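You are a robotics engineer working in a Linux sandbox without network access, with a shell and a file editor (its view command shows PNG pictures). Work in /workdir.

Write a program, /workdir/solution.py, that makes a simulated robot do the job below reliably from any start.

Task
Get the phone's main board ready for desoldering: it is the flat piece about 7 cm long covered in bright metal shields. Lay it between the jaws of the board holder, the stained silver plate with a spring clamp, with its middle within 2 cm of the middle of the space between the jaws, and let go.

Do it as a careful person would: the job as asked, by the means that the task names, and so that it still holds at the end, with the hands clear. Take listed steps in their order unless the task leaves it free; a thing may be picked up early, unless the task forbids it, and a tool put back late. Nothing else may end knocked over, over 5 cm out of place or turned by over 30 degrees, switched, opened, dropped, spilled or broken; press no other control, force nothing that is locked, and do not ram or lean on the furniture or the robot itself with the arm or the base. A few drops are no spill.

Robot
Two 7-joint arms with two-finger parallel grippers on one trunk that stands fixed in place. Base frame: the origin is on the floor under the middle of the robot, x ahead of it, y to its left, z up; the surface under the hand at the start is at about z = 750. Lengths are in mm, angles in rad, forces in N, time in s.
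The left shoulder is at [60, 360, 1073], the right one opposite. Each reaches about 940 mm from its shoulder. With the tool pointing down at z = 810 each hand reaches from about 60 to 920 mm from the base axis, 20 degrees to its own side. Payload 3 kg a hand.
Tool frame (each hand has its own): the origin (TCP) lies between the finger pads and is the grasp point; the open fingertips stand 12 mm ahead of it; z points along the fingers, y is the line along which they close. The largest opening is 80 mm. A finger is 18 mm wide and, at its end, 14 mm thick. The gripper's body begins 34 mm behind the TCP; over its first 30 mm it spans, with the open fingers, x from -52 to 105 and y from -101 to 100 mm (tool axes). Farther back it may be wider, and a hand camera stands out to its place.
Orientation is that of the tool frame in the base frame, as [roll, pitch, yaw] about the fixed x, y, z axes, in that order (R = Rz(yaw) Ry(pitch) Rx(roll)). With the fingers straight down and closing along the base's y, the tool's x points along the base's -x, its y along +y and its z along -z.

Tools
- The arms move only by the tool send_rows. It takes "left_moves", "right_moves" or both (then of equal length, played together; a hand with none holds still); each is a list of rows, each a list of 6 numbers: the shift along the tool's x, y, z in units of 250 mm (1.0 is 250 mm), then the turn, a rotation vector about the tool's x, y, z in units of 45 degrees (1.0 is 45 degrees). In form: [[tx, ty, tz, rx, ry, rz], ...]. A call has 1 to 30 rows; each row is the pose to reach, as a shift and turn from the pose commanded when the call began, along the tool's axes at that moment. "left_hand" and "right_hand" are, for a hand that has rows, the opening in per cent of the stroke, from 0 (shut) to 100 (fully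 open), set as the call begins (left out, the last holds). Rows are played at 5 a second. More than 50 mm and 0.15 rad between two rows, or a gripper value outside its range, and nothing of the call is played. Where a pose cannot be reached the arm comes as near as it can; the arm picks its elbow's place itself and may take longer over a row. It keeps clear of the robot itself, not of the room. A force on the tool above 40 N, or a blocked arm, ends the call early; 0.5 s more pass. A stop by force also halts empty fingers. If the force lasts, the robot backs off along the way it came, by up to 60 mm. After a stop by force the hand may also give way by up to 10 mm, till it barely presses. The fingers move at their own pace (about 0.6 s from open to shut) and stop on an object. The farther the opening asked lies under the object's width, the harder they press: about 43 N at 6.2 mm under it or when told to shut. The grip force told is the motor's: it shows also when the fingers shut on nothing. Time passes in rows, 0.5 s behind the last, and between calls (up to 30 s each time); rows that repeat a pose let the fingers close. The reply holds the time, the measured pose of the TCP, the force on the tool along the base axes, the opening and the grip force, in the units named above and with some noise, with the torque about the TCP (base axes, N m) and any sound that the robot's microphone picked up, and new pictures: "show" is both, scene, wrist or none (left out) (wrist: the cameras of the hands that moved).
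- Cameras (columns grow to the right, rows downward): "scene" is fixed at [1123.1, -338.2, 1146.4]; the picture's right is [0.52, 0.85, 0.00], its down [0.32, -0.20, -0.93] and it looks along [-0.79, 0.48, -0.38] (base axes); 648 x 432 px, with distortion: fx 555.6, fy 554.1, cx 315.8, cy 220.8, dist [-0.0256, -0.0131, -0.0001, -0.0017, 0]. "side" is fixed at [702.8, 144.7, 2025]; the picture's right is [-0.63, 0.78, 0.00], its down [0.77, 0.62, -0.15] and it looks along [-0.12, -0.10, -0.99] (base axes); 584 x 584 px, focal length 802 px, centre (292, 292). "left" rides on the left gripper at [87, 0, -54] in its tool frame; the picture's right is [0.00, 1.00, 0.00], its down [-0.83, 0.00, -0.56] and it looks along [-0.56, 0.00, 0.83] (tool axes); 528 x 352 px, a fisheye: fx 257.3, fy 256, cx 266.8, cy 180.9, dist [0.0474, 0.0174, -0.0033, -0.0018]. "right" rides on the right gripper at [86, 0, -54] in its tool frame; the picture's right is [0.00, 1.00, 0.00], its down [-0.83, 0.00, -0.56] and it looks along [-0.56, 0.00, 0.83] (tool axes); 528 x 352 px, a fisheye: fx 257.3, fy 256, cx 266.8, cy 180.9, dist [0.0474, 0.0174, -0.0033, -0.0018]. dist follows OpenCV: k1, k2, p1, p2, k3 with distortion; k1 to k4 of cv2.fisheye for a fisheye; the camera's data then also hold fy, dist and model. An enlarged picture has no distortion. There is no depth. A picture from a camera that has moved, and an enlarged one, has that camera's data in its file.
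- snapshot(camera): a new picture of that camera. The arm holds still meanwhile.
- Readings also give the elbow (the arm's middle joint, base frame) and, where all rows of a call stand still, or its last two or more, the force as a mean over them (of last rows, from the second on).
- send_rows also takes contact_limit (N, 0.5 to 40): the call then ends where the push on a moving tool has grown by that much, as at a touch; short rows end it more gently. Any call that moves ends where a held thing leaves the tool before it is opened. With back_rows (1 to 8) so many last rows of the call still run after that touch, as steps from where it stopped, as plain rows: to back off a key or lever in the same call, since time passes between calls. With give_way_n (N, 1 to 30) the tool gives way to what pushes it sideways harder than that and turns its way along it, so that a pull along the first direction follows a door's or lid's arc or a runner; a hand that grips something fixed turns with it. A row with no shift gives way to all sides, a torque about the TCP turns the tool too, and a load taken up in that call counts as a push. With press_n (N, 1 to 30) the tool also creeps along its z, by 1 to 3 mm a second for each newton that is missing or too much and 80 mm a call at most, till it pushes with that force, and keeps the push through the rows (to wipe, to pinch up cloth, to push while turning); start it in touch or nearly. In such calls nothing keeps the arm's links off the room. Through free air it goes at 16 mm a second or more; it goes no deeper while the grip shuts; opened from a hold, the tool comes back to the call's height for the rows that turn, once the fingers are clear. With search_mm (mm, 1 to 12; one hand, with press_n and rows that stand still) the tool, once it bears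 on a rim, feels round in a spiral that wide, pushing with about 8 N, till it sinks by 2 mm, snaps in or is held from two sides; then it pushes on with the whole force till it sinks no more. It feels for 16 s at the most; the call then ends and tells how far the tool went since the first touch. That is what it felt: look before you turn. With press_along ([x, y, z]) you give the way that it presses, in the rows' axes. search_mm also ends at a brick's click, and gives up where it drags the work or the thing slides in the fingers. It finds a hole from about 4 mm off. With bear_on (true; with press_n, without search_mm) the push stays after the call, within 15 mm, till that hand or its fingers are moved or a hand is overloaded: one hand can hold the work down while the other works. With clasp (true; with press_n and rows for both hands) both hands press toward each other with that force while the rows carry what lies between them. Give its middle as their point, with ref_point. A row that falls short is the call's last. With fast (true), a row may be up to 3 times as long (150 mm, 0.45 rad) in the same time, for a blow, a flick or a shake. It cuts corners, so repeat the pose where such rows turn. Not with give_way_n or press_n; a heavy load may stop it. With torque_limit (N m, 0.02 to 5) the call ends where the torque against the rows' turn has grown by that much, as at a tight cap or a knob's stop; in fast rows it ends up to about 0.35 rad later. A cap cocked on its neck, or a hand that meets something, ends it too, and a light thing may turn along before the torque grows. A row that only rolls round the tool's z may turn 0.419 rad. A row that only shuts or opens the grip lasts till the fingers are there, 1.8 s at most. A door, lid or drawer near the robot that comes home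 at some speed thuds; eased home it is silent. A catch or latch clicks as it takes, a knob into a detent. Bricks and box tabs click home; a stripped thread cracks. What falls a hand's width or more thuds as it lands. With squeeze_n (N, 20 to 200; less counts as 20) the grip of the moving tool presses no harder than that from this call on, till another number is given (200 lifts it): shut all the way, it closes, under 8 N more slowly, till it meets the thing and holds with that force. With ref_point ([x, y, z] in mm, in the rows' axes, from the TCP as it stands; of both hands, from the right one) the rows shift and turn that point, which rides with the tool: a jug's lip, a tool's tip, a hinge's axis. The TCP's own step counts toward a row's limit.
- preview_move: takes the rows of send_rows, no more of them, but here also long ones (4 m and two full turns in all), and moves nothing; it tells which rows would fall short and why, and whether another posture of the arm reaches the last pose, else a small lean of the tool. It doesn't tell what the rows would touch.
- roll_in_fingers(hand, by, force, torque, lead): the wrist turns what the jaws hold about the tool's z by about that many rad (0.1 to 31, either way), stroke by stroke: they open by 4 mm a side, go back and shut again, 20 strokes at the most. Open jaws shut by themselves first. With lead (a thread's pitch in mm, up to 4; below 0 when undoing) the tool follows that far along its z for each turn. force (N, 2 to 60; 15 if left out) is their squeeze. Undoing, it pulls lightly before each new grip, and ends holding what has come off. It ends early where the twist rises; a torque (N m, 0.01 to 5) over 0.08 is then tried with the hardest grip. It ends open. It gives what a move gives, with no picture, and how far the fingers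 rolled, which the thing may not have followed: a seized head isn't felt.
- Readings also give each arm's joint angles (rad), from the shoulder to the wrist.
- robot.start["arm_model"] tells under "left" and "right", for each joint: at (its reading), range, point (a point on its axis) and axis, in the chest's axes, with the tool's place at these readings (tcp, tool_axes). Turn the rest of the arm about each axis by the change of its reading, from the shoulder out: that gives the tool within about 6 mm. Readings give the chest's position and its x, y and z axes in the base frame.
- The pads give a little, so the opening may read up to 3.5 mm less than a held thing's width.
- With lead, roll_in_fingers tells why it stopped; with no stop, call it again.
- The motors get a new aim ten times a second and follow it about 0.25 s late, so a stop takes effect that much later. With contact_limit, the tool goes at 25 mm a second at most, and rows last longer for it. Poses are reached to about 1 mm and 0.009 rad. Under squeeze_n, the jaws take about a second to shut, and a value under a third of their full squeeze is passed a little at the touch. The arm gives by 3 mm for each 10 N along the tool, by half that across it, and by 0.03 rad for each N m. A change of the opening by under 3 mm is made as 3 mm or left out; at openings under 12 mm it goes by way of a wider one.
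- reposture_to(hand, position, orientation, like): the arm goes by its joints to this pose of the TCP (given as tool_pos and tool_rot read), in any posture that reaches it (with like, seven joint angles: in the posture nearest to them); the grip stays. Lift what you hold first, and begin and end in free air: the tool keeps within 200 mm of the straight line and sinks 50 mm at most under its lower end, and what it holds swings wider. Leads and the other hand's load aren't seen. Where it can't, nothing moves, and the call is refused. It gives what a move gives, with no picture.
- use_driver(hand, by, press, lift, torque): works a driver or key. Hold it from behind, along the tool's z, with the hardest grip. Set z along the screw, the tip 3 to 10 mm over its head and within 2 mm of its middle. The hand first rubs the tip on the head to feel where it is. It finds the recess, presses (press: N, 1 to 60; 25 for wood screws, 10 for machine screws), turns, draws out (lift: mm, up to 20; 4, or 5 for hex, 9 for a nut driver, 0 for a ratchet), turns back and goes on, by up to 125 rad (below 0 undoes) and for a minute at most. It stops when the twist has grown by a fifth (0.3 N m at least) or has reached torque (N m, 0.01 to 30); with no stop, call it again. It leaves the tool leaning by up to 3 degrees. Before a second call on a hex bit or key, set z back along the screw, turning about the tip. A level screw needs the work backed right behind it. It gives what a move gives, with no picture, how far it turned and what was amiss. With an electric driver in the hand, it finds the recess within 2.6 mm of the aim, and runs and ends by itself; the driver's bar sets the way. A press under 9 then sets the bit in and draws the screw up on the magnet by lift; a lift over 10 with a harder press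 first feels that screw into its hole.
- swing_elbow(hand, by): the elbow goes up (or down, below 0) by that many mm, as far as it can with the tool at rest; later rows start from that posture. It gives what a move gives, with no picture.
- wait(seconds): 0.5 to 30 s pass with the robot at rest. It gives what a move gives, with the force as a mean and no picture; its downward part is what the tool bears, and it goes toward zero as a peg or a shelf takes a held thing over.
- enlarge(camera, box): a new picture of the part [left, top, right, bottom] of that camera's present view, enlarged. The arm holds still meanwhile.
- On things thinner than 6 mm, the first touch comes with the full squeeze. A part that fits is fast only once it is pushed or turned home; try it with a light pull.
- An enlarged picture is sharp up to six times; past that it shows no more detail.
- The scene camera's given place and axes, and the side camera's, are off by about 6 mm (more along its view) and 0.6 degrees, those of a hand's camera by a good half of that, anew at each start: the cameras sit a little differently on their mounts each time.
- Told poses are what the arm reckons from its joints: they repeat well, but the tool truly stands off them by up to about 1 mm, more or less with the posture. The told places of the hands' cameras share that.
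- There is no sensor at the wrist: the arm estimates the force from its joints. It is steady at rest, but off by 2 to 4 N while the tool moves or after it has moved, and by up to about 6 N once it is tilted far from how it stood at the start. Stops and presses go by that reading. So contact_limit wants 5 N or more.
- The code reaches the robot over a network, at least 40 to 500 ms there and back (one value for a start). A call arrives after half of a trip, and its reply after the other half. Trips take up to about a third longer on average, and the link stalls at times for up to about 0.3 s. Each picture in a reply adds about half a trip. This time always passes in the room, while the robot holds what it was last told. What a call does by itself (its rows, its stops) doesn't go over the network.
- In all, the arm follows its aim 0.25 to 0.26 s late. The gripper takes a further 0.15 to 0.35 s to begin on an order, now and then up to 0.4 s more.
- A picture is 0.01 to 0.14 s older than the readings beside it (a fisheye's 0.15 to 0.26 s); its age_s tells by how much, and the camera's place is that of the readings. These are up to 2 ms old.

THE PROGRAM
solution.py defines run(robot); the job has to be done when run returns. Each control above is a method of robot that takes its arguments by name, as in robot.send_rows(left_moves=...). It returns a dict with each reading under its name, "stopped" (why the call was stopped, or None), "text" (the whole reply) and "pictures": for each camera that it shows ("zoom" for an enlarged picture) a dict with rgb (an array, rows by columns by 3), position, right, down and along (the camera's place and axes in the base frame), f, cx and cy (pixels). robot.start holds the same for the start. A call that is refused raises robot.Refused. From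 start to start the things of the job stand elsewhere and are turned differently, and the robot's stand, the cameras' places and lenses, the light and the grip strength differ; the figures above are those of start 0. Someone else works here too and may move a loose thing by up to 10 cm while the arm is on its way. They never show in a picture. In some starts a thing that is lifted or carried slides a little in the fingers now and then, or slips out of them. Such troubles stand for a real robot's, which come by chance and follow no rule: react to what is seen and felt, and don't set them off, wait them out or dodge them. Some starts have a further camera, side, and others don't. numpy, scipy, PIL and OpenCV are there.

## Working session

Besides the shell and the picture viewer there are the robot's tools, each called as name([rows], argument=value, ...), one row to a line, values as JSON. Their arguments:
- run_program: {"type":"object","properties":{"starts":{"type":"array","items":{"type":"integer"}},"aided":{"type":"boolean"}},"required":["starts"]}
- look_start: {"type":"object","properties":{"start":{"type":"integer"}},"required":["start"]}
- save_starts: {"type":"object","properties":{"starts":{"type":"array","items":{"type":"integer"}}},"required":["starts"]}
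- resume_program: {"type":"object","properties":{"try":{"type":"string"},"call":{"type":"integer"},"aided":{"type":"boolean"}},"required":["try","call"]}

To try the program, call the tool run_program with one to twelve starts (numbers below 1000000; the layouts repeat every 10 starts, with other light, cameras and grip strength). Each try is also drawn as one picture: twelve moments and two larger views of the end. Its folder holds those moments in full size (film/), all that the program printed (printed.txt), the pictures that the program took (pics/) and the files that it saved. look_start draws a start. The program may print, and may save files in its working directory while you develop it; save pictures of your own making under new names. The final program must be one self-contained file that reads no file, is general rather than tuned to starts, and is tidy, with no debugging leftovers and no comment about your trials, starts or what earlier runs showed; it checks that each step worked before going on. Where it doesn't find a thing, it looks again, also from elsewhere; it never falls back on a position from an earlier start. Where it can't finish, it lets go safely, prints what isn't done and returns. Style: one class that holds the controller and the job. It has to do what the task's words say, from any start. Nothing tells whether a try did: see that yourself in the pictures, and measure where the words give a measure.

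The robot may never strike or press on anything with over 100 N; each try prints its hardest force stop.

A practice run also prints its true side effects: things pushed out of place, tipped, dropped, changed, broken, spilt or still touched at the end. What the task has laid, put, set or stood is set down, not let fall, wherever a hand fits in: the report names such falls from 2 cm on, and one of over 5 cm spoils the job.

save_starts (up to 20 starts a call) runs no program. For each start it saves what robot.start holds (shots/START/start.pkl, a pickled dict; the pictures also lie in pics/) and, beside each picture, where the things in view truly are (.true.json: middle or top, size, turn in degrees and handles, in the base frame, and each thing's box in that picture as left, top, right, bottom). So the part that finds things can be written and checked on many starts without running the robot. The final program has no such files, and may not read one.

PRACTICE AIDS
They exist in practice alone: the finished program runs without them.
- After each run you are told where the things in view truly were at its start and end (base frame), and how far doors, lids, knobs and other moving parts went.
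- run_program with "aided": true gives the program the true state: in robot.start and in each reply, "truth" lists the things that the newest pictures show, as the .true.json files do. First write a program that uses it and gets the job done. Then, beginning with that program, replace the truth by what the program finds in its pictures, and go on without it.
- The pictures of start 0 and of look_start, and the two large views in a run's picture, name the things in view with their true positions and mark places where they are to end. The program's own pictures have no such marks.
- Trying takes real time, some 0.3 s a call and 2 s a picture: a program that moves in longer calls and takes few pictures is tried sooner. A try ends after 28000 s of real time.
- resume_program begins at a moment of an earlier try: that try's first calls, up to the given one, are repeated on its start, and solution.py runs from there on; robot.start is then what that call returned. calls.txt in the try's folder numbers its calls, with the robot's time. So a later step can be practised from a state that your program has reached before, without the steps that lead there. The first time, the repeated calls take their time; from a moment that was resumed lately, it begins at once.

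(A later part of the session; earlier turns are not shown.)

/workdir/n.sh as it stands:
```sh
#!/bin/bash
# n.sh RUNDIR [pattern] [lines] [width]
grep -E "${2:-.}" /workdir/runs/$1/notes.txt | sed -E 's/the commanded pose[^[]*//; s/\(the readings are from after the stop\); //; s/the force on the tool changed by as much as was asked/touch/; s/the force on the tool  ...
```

run_program(starts=[3,18], aided=true)

```text
start 3: the program ran to its end; ended at 642 s after 379 calls; force stops 0; side effects: none; picture: runs/026_start3/film.png
truly, at the start (base frame, mm): phone main board middle [584.0, -218.0, 754.0], turned -90.0 degrees; holder jaws top [543.0, 215.0, 772.0], turned -64.0 degrees; focus knob middle [661.0, 324.0, 965.0], turned to -0.2 degrees (shut -300.0, open 300.0); ring light thumbscrew middle [538.0, 357.0, 971.0], turned to -0.0 degrees (shut 0.0, open 360.0); zoom knob middle [522.0, 377.0, 997.0], turned to 0.0 degrees (shut 0.0, open 270.0); microscope head middle [562.0, 400.0, 1048.0], slid to -0.0 (shut -20.0, open 20.0); ring light switch middle [630.0, 438.0, 1023.0], turned to 44.0 degrees (shut 0.0, open 44.0); holder jaw middle [569.0, 228.0, 771.0], slid to -3.0 (shut -3.0, open 8.0); board holder middle [560.0, 223.0, 769.0], turned -64.0 degrees; glue tube cap middle [666.0, 226.0, 776.0], turned 174.0 degrees; black screwdriver middle [644.0, 234.0, 768.0], turned -174.0 degrees; copper wick end middle [550.0, 256.0, 765.0], turned to 0.0 degrees (shut -60.0, open 60.0); copper wick middle middle [540.0, 269.0, 764.0], turned to 0.2 degrees (shut -60.0, open 60.0); copper wick root middle [528.0, 281.0, 763.0], turned to 2.2 degrees (shut -60.0, open 60.0); alcohol bottle cap middle [697.0, 12.0, 868.0], turned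 -138.0 degrees; solder paste jar middle [566.0, 320.0, 775.0], turned 10.0 degrees
truly, at the end (base frame, mm): phone main board middle [574.0, -211.0, 754.0], turned -133.0 degrees; holder jaws top [543.0, 215.0, 772.0], turned -64.0 degrees; plastic pry pick middle [545.0, -100.0, 753.0], turned -90.0 degrees; stencil case middle [512.0, -100.0, 754.0], turned -90.0 degrees; phone battery middle [617.0, -80.0, 760.0], turned -91.0 degrees; opened phone middle [629.0, -82.0, 757.0], turned -91.0 degrees; marker pen middle [703.0, -128.0, 757.0], turned -1.0 degrees; earpiece speaker middle [554.0, -52.0, 754.0], turned -89.0 degrees; flux syringe cap middle [529.0, -40.0, 762.0], turned 118.0 degrees; flux syringe middle [562.0, -22.0, 762.0], turned 118.0 degrees; marker pen cap middle [703.0, -78.0, 757.0], turned -1.0 degrees; grey screwdriver middle [528.0, -7.0, 761.0], turned 125.0 degrees; purple screwdriver middle [721.0, -97.0, 757.0], turned 2.0 degrees; vibration motor middle [681.0, -43.0, 754.0], turned -90.0 degrees; tweezers arm middle [727.0, -89.0, 757.0], turned to -0.0 degrees (shut 0.0, open 3.0); tweezers middle [727.0, -82.0, 754.0], turned -177.0 degrees
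truly, parts that move: focus knob turns from -300 (shut) to 300 (open) degrees: -0.2 at the start, -0.2 to -0.2 on the way, -0.2 at the end; ring light thumbscrew turns from 0 (shut) to 360 (open) degrees: -0 at the start, -0 to -0 on the way, -0 at the end; zoom knob turns from 0 (shut) to 270 (open) degrees: 0 at the start, 0 to 0 on the way, 0 at the end; microscope head slides from -20 (shut) to 20 (open) mm: -0 at the start, -0 to -0 on the way, -0 at the end; ring light switch turns from 0 (shut) to 44 (open) degrees: 44 at the start, 44 to 44 on the way, 44 at the end; holder jaw slides from -3 (shut) to 8 (open) mm: -3 at the start, -3 to -3 on the way, -3 at the end; copper wick end turns from -60 (shut) to 60 (open) degrees: 0 at the start, 0 to 0 on the way, 0 at the end; copper wick middle turns from -60 (shut) to 60 (open) degrees: 0.2 at the start, 0.2 to 0.2 on the way, 0.2 at the end

start 18: the program ran to its end; ended at 585 s after 447 calls; force stops 0; side effects: none; picture: runs/026_start18/film.png
truly, at the start (base frame, mm): phone main board middle [616.0, -245.0, 754.0], turned -90.0 degrees; holder jaws top [543.0, 215.0, 772.0], turned -64.0 degrees; ring light thumbscrew middle [538.0, 357.0, 971.0], turned to -0.0 degrees (shut 0.0, open 360.0); zoom knob middle [522.0, 377.0, 997.0], turned to 0.0 degrees (shut 0.0, open 270.0); soldering iron middle [471.0, 255.0, 764.0], turned 180.0 degrees; microscope head middle [562.0, 400.0, 1048.0], slid to -0.0 (shut -20.0, open 20.0); copper wick root middle [528.0, 281.0, 763.0], turned to 2.2 degrees (shut -60.0, open 60.0); solder wick spool middle [511.0, 305.0, 764.0], turned -90.0 degrees; board holder middle [560.0, 223.0, 769.0], turned -64.0 degrees; copper wick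 end middle [550.0, 256.0, 765.0], turned to 0.0 degrees (shut -60.0, open 60.0); holder jaw middle [569.0, 228.0, 771.0], slid to -3.0 (shut -3.0, open 8.0); focus knob middle [661.0, 324.0, 965.0], turned to -0.2 degrees (shut -300.0, open 300.0); stencil case middle [512.0, -100.0, 754.0], turned -90.0 degrees; plastic pry pick middle [545.0, -100.0, 753.0], turned -90.0 degrees; solder paste jar middle [566.0, 320.0, 775.0], turned 10.0 degrees; toothbrush middle [525.0, 67.0, 758.0], turned 129.0 degrees
truly, at the end (base frame, mm): phone main board middle [575.0, -207.0, 754.0], turned -130.0 degrees; holder jaws top [543.0, 215.0, 772.0], turned -64.0 degrees; plastic pry pick middle [545.0, -100.0, 753.0], turned -90.0 degrees; stencil case middle [512.0, -100.0, 754.0], turned -90.0 degrees; phone battery middle [617.0, -80.0, 760.0], turned -91.0 degrees; opened phone middle [629.0, -82.0, 757.0], turned -91.0 degrees; marker pen middle [703.0, -128.0, 757.0], turned -1.0 degrees; earpiece speaker middle [554.0, -52.0, 754.0], turned -89.0 degrees; flux syringe cap middle [529.0, -40.0, 762.0], turned 118.0 degrees; flux syringe middle [562.0, -22.0, 762.0], turned 118.0 degrees; marker pen cap middle [703.0, -78.0, 757.0], turned -1.0 degrees; grey screwdriver middle [528.0, -7.0, 761.0], turned 125.0 degrees; purple screwdriver middle [721.0, -97.0, 757.0], turned 2.0 degrees; tweezers arm middle [727.0, -89.0, 757.0], turned to -0.0 degrees (shut 0.0, open 3.0); vibration motor middle [681.0, -43.0, 754.0], turned -90.0 degrees; tweezers middle [727.0, -82.0, 754.0], turned -177.0 degrees
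truly, parts that move: ring light thumbscrew turns from 0 (shut) to 360 (open) degrees: -0 at the start, -0 to -0 on the way, -0 at the end; zoom knob turns from 0 (shut) to 270 (open) degrees: 0 at the start, 0 to 0 on the way, 0 at the end; microscope head slides from -20 (shut) to 20 (open) mm: -0 at the start, -0 to -0 on the way, -0 at the end; copper wick root turns from -60 (shut) to 60 (open) degrees: 2.2 at the start, 2.2 to 2.2 on the way, 2.2 at the end; copper wick end turns from -60 (shut) to 60 (open) degrees: 0 at the start, 0 to 0 on the way, 0 at the end; holder jaw slides from -3 (shut) to 8 (open) mm: -3 at the start, -3 to -3 on the way, -3 at the end; focus knob turns from -300 (shut) to 300 (open) degrees: -0.2 at the start, -0.2 to -0.2 on the way, -0.2 at the end; tweezers arm turns from 0 (shut) to 3 (open) degrees: -0 at the start, -0 to -0 on the way, -0 at the end
```

```bash
cd /workdir && ./n.sh 026_start3 'SIDE|FAIL|foot|over|width|STOP' 60 220; cat src/e_job.py
```

```text
26.2 r STOP row 20: touch; [585.7 -220 767.9 y0 p0.1 r-0] [-1.2, -1.1, 0.4] 0.00 None 
40.8 r STOP row 10: touch; [585.5 -220.4 765.4 y0 p0.2 r-0] [0.3, 0.6, -1.1] 59.20 None 
49.4 r width 38.40 [585.5 -220.9 765.4 y-0 p-0.4 r0.1]  B[584, -222, 755] y-89 t0 [754, 757]
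62.8 r STOP row 14: touch; [566 -202.4 765.5 y-41.4 p-0.3 r0.2] [-0.3, 0.8, -0.2] 38.40 None 
67.8 r SIDE True [565.1 -201 752.4 y-40.5 p0.6 r-0.1] 
79.1 r STOP row 10: touch; [568 -203.3 767.3 y-40.4 p-16.9 r0.1] [1.9, 1.1, 2.1] 59.20 None 
87.4 r width 38.10 [568 -203.3 767.3 y-40.4 p-16.9 r0.2]  B[566, -202, 756] y-131 t3 [753, 759]
96.7 r STOP row 9: touch; [549.3 -187.3 783.8 y-40.2 p51.3 r0.1] [-0.5, 0.7, -1.3] 38.10 None 
99.7 r foot [-34.6 0.3 28.5 y0.3 p51.3 r-0] 26.47 
105.1 r over [569.7 -203.8 784.4 y-40.5 p34.8 r0.1] 38.40 
183.5 r SIDE False [576.3 -209.3 753.9 y-41.2 p0.6 r0] 
270.4 r STOP row 11: touch; [579.3 -212.3 767.3 y-41.5 p-17.1 r-0.1] [-1.3, 0.1, -0.7] 59.20 None 
278.9 r width 38.10 [579.5 -212 767.3 y-41.5 p-17.2 r-0.1]  B[577, -210, 755] y-131 t178 [753, 757]
288.9 r STOP row 12: touch; [560.6 -196.3 783.3 y-40.9 p51.3 r0.1] [-1.6, -0.3, -0.1] 38.10 None 
291.9 r foot [-34.4 -0.3 26.7 y0.3 p51.3 r0.1] 26.47 
297.3 r over [580.1 -211.9 784 y-41.3 p34.9 r0.2] 38.10 
304.8 r SIDE True [586.4 -217.1 752.8 y-42 p0.6 r-0.1] 
317.7 r STOP row 10: touch; [588.2 -218.3 765.5 y-41.9 p0.3 r-0.2] [-1.1, 0.1, -0.3] 59.20 None 
326.2 r width 38.40 [588.2 -218.3 765.4 y-41.9 p0.3 r0]  B[587, -218, 755] y-131 t0 [753, 757]
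338.2 r STOP row 14: touch; [565.8 -202.3 765.3 y-40.7 p-0.1 r0.1] [-1.2, 0, 0.3] 38.40 None 
354.8 r STOP row 10: touch; [568.1 -203.8 767.5 y-39.9 p-17.3 r-0] [-1.7, 0.4, -1.5] 59.20 None 
363.1 r width 38.10 [568.2 -203.7 767.5 y-39.9 p-17.3 r0.1]  B[565, -202, 756] y-130 t3 [753, 758]
372.8 r STOP row 10: touch; [548.7 -187.7 782.5 y-40.4 p51.7 r-0.1] [-0.2, 0.6, -2] 38.10 None 
375.9 r foot [-35.7 0.2 27.3 y-0.2 p51.7 r-0.1] 26.98 
381.2 r over [568.2 -204.3 783.4 y-40 p34.6 r0.5] 38.40 
459.4 r SIDE False [573.1 -208.1 753.8 y-41.9 p0.6 r0] 
516.1 r STOP row 11: touch; [574.1 -212.1 767.4 y-41.9 p-17.1 r0.1] [-0.2, 0.3, -0.6] 59.20 None 
524.4 r width 38.10 [574.2 -212.1 767.3 y-41.9 p-17.1 r0.1]  B[572, -211, 755] y-132 t177 [753, 757]
533.9 r STOP row 10: touch; [557 -195.7 783.7 y-41.9 p51.6 r-0.1] [-0.3, -0.7, -0.1] 38.10 None 
536.9 r foot [-35.4 -0 28.3 y-0.1 p51.6 r-0.1] 26.47 
542.3 r over [575.8 -211.8 783.1 y-42.2 p34.6 r0.4] 38.10 
550.2 r SIDE True [581 -217 752.9 y-42.9 p0.7 r0.3] 
562.8 r STOP row 10: touch; [584.1 -220.1 767.3 y-43 p-17.1 r0.2] [-0.3, -0.3, 1.6] 59.20 None 
571.3 r width 38.10 [584.2 -220 767.2 y-42.9 p-17.1 r0]  B[583, -220, 755] y-132 t0 [753, 756]
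580.4 r STOP row 8: touch; [566.2 -202.2 785.3 y-42.8 p51.2 r-0.2] [-0.9, -1.3, -1.1] 38.10 None 
583.4 r foot [-36 0.5 29.1 y-0.3 p51.3 r-0.1] 26.47 
589 r over [583.4 -219.6 779.2 y-42.9 p34.4 r0.1] 38.40 
596 r SIDE True [564.2 -201.1 752.8 y-42.9 p0.5 r-0] 
607.2 r STOP row 9: touch; [566.9 -204.4 767.3 y-43.2 p-16.8 r0.1] [-0.9, -0.1, 0.8] 59.20 None 
615.6 r width 38.10 [566.9 -204.3 767.3 y-43.2 p-16.8 r0.1]  B[564, -203, 755] y-133 t0 [753, 756]
625.2 r STOP row 10: touch; [547.9 -186.5 783.5 y-42.6 p51.4 r0.2] [-0.8, -0.1, -2] 38.40 None 
628.2 r foot [-35.3 0.1 28.2 y0.3 p51.4 r0.3] 26.74 
633.5 r over [568.2 -204.4 783.5 y-43.3 p34.5 r-0] 38.40 


def locate(model, picture, guess, span, slack_z, slack_tilt, marks=None):
    """Searches within span mm of a guess, and anywhere for the marks, then fits; returns the quality and the pose."""
    if picture is None:
        return 0.0, guess
    _, pose = search(model, picture, guess, (span, span), np.arange(-3, 4) * 0.05, model["spacing"] / 2, 1)[0]
    fits = [fit(model, picture, start, widest, slack_z, slack_tilt) for start, widest in ((pose, 4), (pose, 2), (guess, 2))]
    if marks is not None and max(quality for quality, _ in fits) < 0.75:
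        fits += [fit(model, picture, pose, 3, 6, 0.2) for pose in recognise(model, marks, picture)]
    return max(fits, key=lambda f: f[0])


def bare_mat(picture, spots):
    """Which of a grid of spots on the bench show the blue mat."""
    pixels = project(picture, spots)
    colour = sample(cv2.GaussianBlur(picture["rgb"], (0, 0), 1), pixels).astype(float)
    return (colour[..., BLUE] > 1.4 * colour[..., RED] + 10) & in_view(picture, pixels)


# ---------------------------------------------------------------- the job

FINGERS_DOWN = np.diag([-1.0, 1.0, -1.0, 1.0])
ALL_YAWS = np.arange(36) * np.pi / 18
REACH = 775              # from a shoulder, level, with the fingers down
BENCH_Z = 753            # about where the mat lies; the pictures and the fingers find the rest
PLATE_Z = BENCH_Z + 12
TOOL_Z = BENCH_Z + 17    # the tops of the slim tools on the mat
CARRY_Z = BENCH_Z + 52   # the board passes just over the things on the mat
TRAVEL_Z = BENCH_Z + 150
TIP = 12                 # the fingertips ahead of the TCP
HALF_LENGTH = 30.9       # of the board
THICKNESS = 3            # of the board with its shields
LEDGE = 7.8              # the floor of the jaws' grooves over the holder's plate
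OVER_LEDGE = 32.4        # with its front edge there, the board's rear edge comes down on the fixed jaws' ledge
PRESS = -2.3             # aimed so far under the ledge, the board bears on it with about 5 N
SLANT = np.radians(7)    # of the board as its front edge goes into the sprung jaw
CROSSWISE = -0.7         # the board's yaw on its way
FINGER = 14              # thickness
STROKE = 80
ATTEMPTS = 40

# Ways to take the board: the place between the fingers in the board's axes, the board's width there,
# the room left beside each edge, whether it only serves to make that room, and what speaks against it.
Way = namedtuple("Way", "place width room clears drawback")
ACROSS, BY_ENDS = (pose_of(2.5), 39), (pose_of(0, 6, yaw=np.pi / 2), 62)
WAYS = [Way(*ACROSS, 10, False, 0), Way(*ACROSS, 5, False, 0.05),
        Way(pose_of(20), 39, 4, False, 0.3), Way(pose_of(-24, 2.5), 34, 4, False, 0.4),
        Way(*BY_ENDS, 5, False, 0.25), *(Way(pose_of(0, y, yaw=np.pi / 2), 62, 4, False, 0.3) for y in (-4, 16)),
        Way(*ACROSS, 4, True, 1.1), Way(*BY_ENDS, 4, True, 1.2)]

# Each hand's way from the bench to its place of rest; the left one keeps off the microscope.
WAY_OUT = {"left": [pose_of(290, 90, 1000), pose_of(285, 300, 1000)],
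           "right": [pose_of(500, -260, 960), pose_of(290, -400, 1000)]}


class BoardSeater:
    """Works the robot. A hand's pose is that of its TCP, with x ahead and z up when the fingers point down.

    A step that finds that it has not worked raises RuntimeError; the job then goes on from what is seen.
    """

    def __init__(self, robot):
        self.robot = robot
        self.reply = robot.start
        self.aim = {hand: self.measured(hand) for hand in WAY_OUT}
        self.hand = "right"      # the one at work
        self.sight_error = {}    # how far off each hand's camera sees things, in the hand's axes, as found by touch
        self.asked = STROKE      # the opening that the fingers were last sent to
        self.board = None
        self.side = BOARD        # the one that lies up
        self.holder = None
        self.holder_seen = False
        self.done = False
        self.marks = None        # the details on the board
        self.picture = None      # the last one that showed the board
        self.grip = None         # the board's pose in the hand, while it is held
        self.taken = None        # the hand's pose when it took the board
        self.tried = []          # the ways that were tried since the board was last lifted, with its pose then
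        self.rest = None         # a clear spot on the mat
        self.lane = None         # where the holder was found; the way there runs along y, in front of all tall things

    # -------- moving

    def measured(self, hand=None, reply=None):
        hand, reply = hand or self.hand, reply or self.reply
        roll, pitch, yaw = reply[f"{hand}_tool_rot"]
        return pose_of(*reply[f"{hand}_tool_pos"], yaw, pitch, roll) @ FINGERS_DOWN

    def from_shoulder(self, hand, points):
        shoulder = np.add(self.robot.start["chest position"], self.robot.start["arm_model"][hand]["point"][0])
        return (points - shoulder)[..., :2]

    def reaches(self, hand, points):
        return np.linalg.norm(self.from_shoulder(hand, points), axis=-1) < REACH

    def send(self, poses, opening=None, **options):
        """Plays one row for each pose; returns why the hand did not get to the last, or None."""
        if opening is not None:
            options[f"{self.hand}_hand"] = opening
        for first in range(0, len(poses), 30):
            part = poses[first:first + 30]
            steps = [between(self.aim[self.hand] @ FINGERS_DOWN, pose @ FINGERS_DOWN) for pose in part]
            rows = [[*s[:3, 3] / 250, *Rotation.from_matrix(s[:3, :3]).as_rotvec() / (np.pi / 4)] for s in steps]
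            self.reply = self.robot.send_rows(**{f"{self.hand}_moves": np.array(rows).tolist()}, **options)
            distance, angle = gap(part[-1], self.measured())
            if self.reply["stopped"] or distance > 8 or angle > 0.06:
                self.aim[self.hand] = self.measured()
                return self.reply["stopped"] or "the arm fell short"
            self.aim[self.hand] = part[-1]
        return None

    def move(self, *targets, step=40, **options):
        """Goes through the targets along straight lines, step mm to a row, and comes to rest."""
        poses = [self.aim[self.hand]]
        for target in targets:
            poses += line(poses[-1], target, step)
        trouble = self.send(poses[1:] + poses[-1:] * 2, **options)
        if trouble:
            raise RuntimeError(trouble)

    def nudge(self, target):
        """Goes slowly to the target, and aims beyond it by as much as friction holds the arm back."""
        self.move(target, step=1.5)
        for _ in range(2):
            miss = (target - self.measured())[:2, 3]
            if np.hypot(*miss) > 0.7:
                self.move(shifted(self.aim[self.hand], (*miss, 0)), step=1)

    def lower(self, target, doubt):
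        """Goes down toward the target, and doubt mm beyond; returns whether something was touched."""
        for height, step, limit in ((doubt + 4, 4, 8), (-doubt, 1, 5)):
            start, end = self.aim[self.hand], shifted(target, (0, 0, height))
            if end[2, 3] < start[2, 3] and self.send(line(start, end, step), contact_limit=limit):
                return True
        return False

    def feel(self, target, doubt):
        """Like lower, but makes sure of the touch, and leaves the fingertips just resting there."""
        for _ in range(3):
            if not self.lower(target, doubt):
                return False
            touch = self.measured()[2, 3]
            self.send([shifted(self.aim[self.hand], (0, 0, -2))] * 3)
            self.move(shifted(self.measured(), (0, 0, 0.2)))
            if self.measured()[2, 3] > touch - 1.2:
                break
        return True

    def width(self):
        return self.reply[f"{self.hand}_grip_width"]

    def set_fingers(self, width):
        """A stop by force halts the fingers; they are then sent on once more."""
        self.asked = min(width, STROKE)
        for _ in range(2):
            if not self.send([self.aim[self.hand]] * 7, 100 * self.asked / STROKE):
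                return

    def holds(self):
        return self.width() > self.asked + 3

    def travel(self, target, **options):
        """Takes the empty hand to the target, over everything on the bench if that is far."""
        start = self.aim[self.hand]
        z = max(start[2, 3], target[2, 3], TRAVEL_Z if np.hypot(*(target - start)[:2, 3]) > 60 else 0)
        self.move(at_height(start, z), at_height(target, z), target, **options)

    def change_hand(self, hand):
        if hand != self.hand:
            self.travel(WAY_OUT[self.hand][0])
            self.move(WAY_OUT[self.hand][1])
            self.hand = hand
            self.move(WAY_OUT[hand][0])

    # -------- looking

    def corrected(self, picture):
        error = self.measured()[:3, :3] @ self.sight_error.get(self.hand, np.zeros(3))
        return dict(picture, position=picture["position"] - error)

    def snapshot(self):
        return self.corrected(self.robot.snapshot(camera=self.hand)["pictures"][self.hand])

    def close_up(self, pose, radius):
        """An enlarged picture of the place of a pose, or None if that is out of view."""
        camera = dict(self.robot.start["pictures"][self.hand])
        moved = self.measured() @ np.linalg.inv(self.measured(reply=self.robot.start))
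        camera.update({axis: moved[:3, :3] @ camera[axis] for axis in ("right", "down", "along")},
                      position=apply(moved, camera["position"]))
        if not in_view(camera, project(camera, pose[:3, 3])):
            return None
        ring = project(camera, apply(pose, [(x, y, 0) for x, y in disc(0, 0, radius)]))
        ring = np.clip(ring, 0, camera["rgb"].shape[1::-1])
        frame = [int(v) for v in (*ring.min(0), *ring.max(0))]
        return self.corrected(self.robot.enlarge(camera=self.hand, box=frame)["pictures"]["zoom"])

    def see_board(self, guess, side, radius=60):
        """Whether the board lies at about the guess with that side up; its pose is kept."""
        picture = self.close_up(guess, radius)
        quality, pose = locate(side, picture, guess, 10, 6, 0.1, self.marks if side is BOARD else None)
        self.note("see_board", side is BOARD, quality, pose)
        seen = quality > (0.45 if side is BOARD else 0.6)
        if seen:
            self.board, self.side, self.picture = pose, side, picture
        return seen

    def see_holder(self, guess, picture=None):
        """Whether the holder stands at about the guess; its pose is kept."""
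        picture = picture or self.close_up(guess @ pose_of(20), 85)
        quality, pose = locate(HOLDER, picture, guess, 20, 6, 0.005)
        self.note("see_holder", quality, pose)
        self.holder_seen = quality > 0.35
        if self.holder_seen:
            self.holder = pose
        return self.holder_seen

    def spot_board(self, picture):
        """Searches a hand camera's whole picture and checks the likely places from close up."""
        plane = pose_of(*self.measured()[:2, 3], BENCH_Z)
        if self.marks is not None and self.see_board(plane, BOARD, 100):
            return True
        extent = min(330, 1.4 * (picture["position"][2] - BENCH_Z))
        return any(self.see_board(guess, side) for side in ((BOARD,) if self.marks is None else (BOARD, BOARD_BACK))
                   for _, guess in search(side, picture, plane, (extent,) * 2, ALL_YAWS, 1.5, 4))

    def spot_holder(self):
        plane = pose_of(*self.measured()[:2, 3], PLATE_Z)
        if self.holder is not None and self.see_holder(self.holder):
< truncated lines 274-351 >
...    aside = shifted(start, (0, WAY_OUT["left"][0][1, 3] - start[1, 3], 0))
        for view in (aside, *WAY_OUT["left"]):
            self.move(view)
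            if not self.holder_seen:
                self.spot_holder()

    def outward(self, pose):
        """The upright pose of the hand at a pose, half a turn round if it would else face its shoulder."""
        facing = pose[:2, 0] @ self.from_shoulder(self.hand, pose[:3, 3]) > 0
        return pose_of(*pose[:3, 3], yaw_of(pose) + (0 if facing else np.pi))

    def grip_pose(self, way):
        """The hand's pose that has the fingertips level with the lower of the edges that they are to hold."""
        middle = self.board @ way.place
        return shifted(self.outward(middle), (0, 0, TIP - abs(middle[2, 1]) * way.width / 2))

    def hover(self, way):
        """Takes the hand over the board and measures the board from there."""
        before = self.board
        self.travel(shifted(self.grip_pose(way), (0, 0, 55)))
        self.find_board()
        distance, angle = gap(before, self.board)
        if distance > 20 or angle > 0.4:
            raise RuntimeError("the board has moved")

    def leeway(self, way):
        """How far over their aim the fingertips still catch the board's edges."""
        return 2.5 + 5 * abs((self.board @ way.place)[2, 0])

    def hindrance(self, way):
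        """How much speaks against a way: things under the fingers, a slope between them, earlier misses."""
        middle = self.board @ way.place
        across = way.width / 2 + way.room + np.linspace(-1, FINGER + 1, 9)
        spots = apply(self.outward(middle), np.dstack(np.meshgrid(np.linspace(-10, 10, 9), np.r_[-across, across], 0)))
        spots[..., 2] = np.maximum(spots[..., 2], BENCH_Z + 6)
        covered = 1 - bare_mat(self.picture, spots).reshape(2, -1).mean(1).min()
        if way.clears:
            cost = 0.2 * covered
        else:
            depth = TOOL_Z + TIP - self.grip_pose(way)[2, 3] - self.leeway(way)
            among_things = np.clip(depth / 10, 0.2, 1) if self.tried else 0.2
            cost = among_things * np.interp(covered, (0, 0.25, 1), (0, 0.8, 1)) + 8 * max(0, abs(middle[2, 1]) - 0.1)
        misses = [pose for tried, pose in self.tried if tried.place is way.place and tried.clears == way.clears]
        return way.drawback + cost + sum(1 if np.less(gap(pose, self.board), (6, 0.1)).all() else 0.3 for pose in misses)

    def choose_way(self, may_clear):
        x, y, z = between(self.holder, self.board)[:3, 3]
        on_holder = -45 < x < 80 and abs(y) < 42 and z > -4
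        ways = WAYS[:2] if self.engaged() else [way for way in WAYS if not way.clears or may_clear and not on_holder]
        way = min(ways, key=self.hindrance)
        self.note("costs", np.array([self.hindrance(way) * 10 for way in WAYS]).astype(int), self.board)
        self.note("way", [w is way for w in WAYS].index(True))
        self.tried.append((way, self.board))
        return way

    def touch_board(self, way):
        """Sets the shut fingers on top of the board; returns how much lower that lies than it seemed to."""
        middle = self.board @ way.place
        top = shifted(self.outward(middle), (0, 0, TIP + THICKNESS + np.abs(middle[2, :2]) @ (9, FINGER)))
        self.move(shifted(top, (0, 0, 30)), opening=0, step=10)
        if not self.feel(top, 12):
            raise RuntimeError("the board is not felt where it was seen")
        return top[2, 3] - self.measured()[2, 3]

    def clear_beside(self, way):
        """With shut fingers, draws the board down from what it leans on, or eases aside what lies against it."""
        self.touch_board(way)
        middle = self.board @ way.place
        if tilt_of(middle) > 0.17:
            downhill = middle[2, :2] @ middle[:3, :2].T / -np.sin(tilt_of(middle))
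            steps = [(0, 0, -3) + length * downhill for length in (0, 22)]
        else:
            steps = [(0, 0, 1) + side * (way.width / 2 + way.room + 4) * middle[:3, 1] for side in (0, 1, -1, 0)]
        self.move(*(shifted(self.aim[self.hand], step) for step in steps), step=3, contact_limit=20)
        self.tried = [(tried, pose) for tried, pose in self.tried if tried.clears]
        self.hover(WAYS[0])

    def gauge(self):
        """Finds by touch how far off in height the hand's camera sees things."""
        error = self.touch_board(WAYS[0])
        self.hover(WAYS[0])
        self.note("sight", error)
        self.sight_error[self.hand], self.holder = np.array([0, 0, error]), at_height(self.holder, PLATE_Z)
        self.find_board()

    def close_on(self, way, target):
        """Sets the fingertips beside the board, as low as they go, and closes them on its edges."""
        self.move(shifted(target, (0, 0, 35)), opening=100 * (way.width + 2 * way.room) / STROKE, step=10)
        self.feel(target, 3)
        if self.measured()[2, 3] - target[2, 3] > self.leeway(way):
            raise RuntimeError("a finger has come down on something")
        self.taken, self.grip = self.measured(), between(self.measured(), self.board)
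        roll = self.grip[1, 2]
        self.set_fingers(way.width + 3)
        self.set_fingers(way.width - 7)
        as_expected = abs(self.width() + 0.7 - way.width) < 2
        if not self.holds():
            self.set_fingers(self.asked - 14)
        self.note("width", self.width(), self.measured())
        seen = self.see_grip()
        if not (abs(self.grip[1, 2] - roll) < 0.1 and self.width() < way.width + 3 and (seen or as_expected)):
            raise RuntimeError("the fingers have not closed on the board's edges")
        if seen and as_expected and way.place is ACROSS[0] and self.well_held():
            self.sight_error[self.hand][1] += self.grip[1, 3]
            self.grip[1, 3] = 0

    def pick(self):
        self.hover(WAYS[0])
        if self.hand not in self.sight_error:
            self.gauge()
        if self.marks is None:
            self.marks = marks_of(BOARD, self.picture, self.board)
        way = self.choose_way(may_clear=True)
        if way.clears:
            self.clear_beside(way)
            way = self.choose_way(may_clear=False)
        self.close_on(way, self.grip_pose(way))

    def overhang(self):
        """How far the held board hangs under the fingertips."""
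        return max(0, -TIP - apply(self.grip, [(x, y, 0) for x, y in BOARD_OUTLINE])[:, 2].min())

    def lift(self):
        """Returns whether the board is seen to be well held."""
        self.move(at_height(self.aim[self.hand], CARRY_Z + self.overhang()), step=10)
        if not self.holds():
            raise RuntimeError("the board has not come along")
        self.tried = []
        return self.see_grip() and self.well_held()

    def well_held(self):
        """Whether the board lies in the hand so that it can be put into the holder."""
        x, _, z = self.grip[:3, 3]
        return self.side is BOARD and abs(self.grip[0, 0]) > 0.95 and tilt_of(self.grip) < 0.12 and abs(x) < 10 and z < 5 - TIP

    def crosswise(self, x, y, z):
        """The hand's pose that holds the board across the slim tools on the bench: it cannot fall between them so."""
        return pose_of(x, y, z, wrap(2 * (CROSSWISE - yaw_of(self.grip))) / 2)

    def carry(self, target):
        """Takes the board low along the lane to over the target."""
        z = CARRY_Z + self.overhang()
        start, target = at_height(self.aim[self.hand], z), at_height(target, z)
        way = [start]
        if np.hypot(*(target - start)[:2, 3]) > 120:
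            way += [self.crosswise(self.lane[0], min(pose[1, 3], self.lane[1] - 100), z) for pose in (start, target)]
        self.move(*way, target, step=45)

    def set_down(self):
        """Lays the board on the clear spot of the mat."""
        target = self.crosswise(*self.rest + (0, 0, TIP + self.overhang()))
        self.carry(target)
        self.lower(target, 6)
        self.let_go()

    def let_go(self):
        if self.grip is not None:
            self.board, self.grip = self.measured() @ self.grip, None
            self.set_fingers(self.width() + 11)
        self.move(at_height(self.aim[self.hand], max(self.aim[self.hand][2, 3], CARRY_Z + 12)), step=10)

    def turn_over(self):
        """Stands the board on its end on the mat, and leads it over till it falls on its other side.

        The hand leans back to take it and forward to stand it up; for the rest it swivels between the fingers.
        """
        back, forward = 0.3, 0.9
        self.hover(WAYS[0])
        spot = shifted(self.grip_pose(WAYS[0]), (0, 0, -TIP))

        def hand_at(x, z, lean):
            return spot @ pose_of(x, 0, z, pitch=lean) @ pose_of(5, 0, TIP - 1.3)

        self.close_on(WAYS[0], hand_at(0, 2.5, -back))
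        length, slope = HALF_LENGTH + abs(self.grip[0, 3]) * 0, back + forward
        length = HALF_LENGTH + between(spot, self.board)[0, 3]
        self.move(hand_at(-35, length + 10, -back), hand_at(-35, length + 10, forward), step=10)
        self.feel(hand_at(-35, length * np.sin(slope), forward), 4)
        self.note("foot", between(spot, self.measured() @ np.linalg.inv(pose_of(5, 0, TIP - 1.3))), length * np.sin(slope))
        foot = length * np.cos(slope) - 35
        self.move(*(hand_at(foot - (length - 3) * np.cos(angle), (length - 3) * np.sin(angle), min(forward, 2.8 - angle))
                    for angle in np.linspace(slope, 2.2, 9)), step=3)
        self.note("over", self.measured(), self.width())
        self.let_go()
        self.move(shifted(spot, (0, 0, 80)))

    # -------- seating it

    def front_edge(self):
        """The middle of the board's lower edge at the sprung jaw, in the holder's axes."""
        board = between(self.holder, self.board)
        return apply(board, (HALF_LENGTH * np.sign(board[0, 0]), 0, 0))

    def engaged(self):
        """Whether the board's front edge is in the groove of the sprung jaw."""
        x, y, z = self.front_edge()
        straight = self.side is BOARD and abs(between(self.holder, self.board)[0, 0]) > 0.98
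        return straight and 26 < x < 37 and abs(y) < 20 and abs(z - LEDGE) < 2

    def seating(self, x, height, slant):
        """The hand's pose that has the board's front edge at x in the holder, so high over the ledge."""
        side, turn = (-4, 0) if self.grip[0, 0] > 0 else (7, np.pi)
        board = pose_of(x, side, LEDGE + height, pitch=slant) @ pose_of(-HALF_LENGTH, yaw=turn)
        return self.holder @ board @ np.linalg.inv(self.grip)

    def enter(self):
        """Brings the board in aslant and sets its front edge on the ledge of the sprung jaw."""
        self.carry(self.seating(22, 0, SLANT))
        self.check_both()
        self.move(self.seating(22, 16, SLANT), self.seating(22, 7, SLANT), step=4)
        self.check_both()
        self.move(self.seating(22, 2.2, SLANT), step=1.5)
        self.nudge(self.seating(28.5, 2.2, SLANT))
        self.move(shifted(self.aim[self.hand], (0, 0, PRESS - 2.2)), step=1.5)
        self.note("lag", between(self.aim[self.hand], self.measured()))

    def clamp(self):
        """Pushes the sprung jaw back with the board, till its rear edge is over the fixed jaws' ledge, and lowers that.

        The board bears down on the sprung jaw meanwhile, so that the holder does not slide away.
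        """
        press = PRESS
        for _ in range(4):
            board = between(self.holder, self.measured() @ self.grip)
            slant = np.clip(-board[2, 0] * np.sign(board[0, 0]), 0.08, SLANT)
            self.nudge(self.seating(OVER_LEDGE, press, slant))
            self.note("lag", between(self.aim[self.hand], self.measured()))
            self.check_both()
            if not self.engaged():
                raise RuntimeError("the board's edge is not in the sprung jaw")
            if abs(self.front_edge()[0] - OVER_LEDGE) < 0.6:
                break
            if self.front_edge()[0] < OVER_LEDGE:
                press += 0.3 * PRESS
        lead = (*(self.aim[self.hand] - self.measured())[:2, 3], 0)
        self.move(shifted(self.seating(OVER_LEDGE, PRESS, 0.03), lead), self.seating(HALF_LENGTH, PRESS / 1.5, -0.007), step=1)
        self.note("lag", between(self.aim[self.hand], self.measured()))
        self.let_go()

    def seated(self):
        """Whether the board lies level in the grooves of the jaws."""
        if self.side is not BOARD or np.hypot(*(self.board - self.holder)[:2, 3]) > 80 or not self.see_holder(self.holder):
            return False
        board = between(self.holder, self.board)
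        self.note("seated", board)
        ends = apply(board, [(-HALF_LENGTH, 6, 0), (HALF_LENGTH, 6, 0)])
        return abs(board[0, 3]) < 1 and abs(board[1, 3]) < 15 and np.abs(ends[:, 2] - LEDGE).max() < 1

    # -------- the whole

    def attempt(self):
        """Takes the board one stage on from where it lies: to the other hand's reach, or into the jaws."""
        if not self.holder_seen:
            self.find_holder()
        self.find_board()
        self.done = self.seated()
        if self.done:
            return
        if self.side is BOARD_BACK and np.hypot(*(self.board[:2, 3] - self.rest[:2])) < 15:
            self.change_hand("right")
            self.turn_over()
            return
        placer, other = ("right", "left") if self.reaches("right", self.holder[:3, 3]) else ("left", "right")
        self.change_hand(placer if self.reaches(placer, self.board[:3, 3]) else other)
        self.pick()
        if not self.engaged():
            if not self.lift() or self.hand != placer:
                self.set_down()
                return
            self.enter()
        self.clamp()

    def recover(self):
        """Leaves the hand empty after a step that has not worked; what it still holds is set down."""
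        if self.grip is not None and self.holds():
            if self.measured()[2, 3] > CARRY_Z - 5:
                self.carry(self.taken)
            self.lower(at_height(self.aim[self.hand], BENCH_Z + TIP), 4)
        self.let_go()

    def withdraw(self):
        self.travel(pose_of(450, min(self.aim[self.hand][1, 3], 60), TRAVEL_Z + 30))

    def works(self, step):
        """Runs a step; returns whether it came to its end."""
        try:
            step()
        except (RuntimeError, self.robot.Refused) as trouble:
            print(f"{step.__name__}: {trouble}")
            return False
        return True

    def work(self):
        self.works(self.make_room)
        self.hand = "right"
        for _ in range(ATTEMPTS):
            if not self.works(self.attempt) and not self.works(self.recover):
                self.works(self.let_go)
            if self.done:
                break
        self.works(self.withdraw)
        print("The board is clamped between the jaws of the holder." if self.done else
              "Not done: the board is not clamped between the jaws of the holder.")


def run(robot):
    BoardSeater(robot).work()
```

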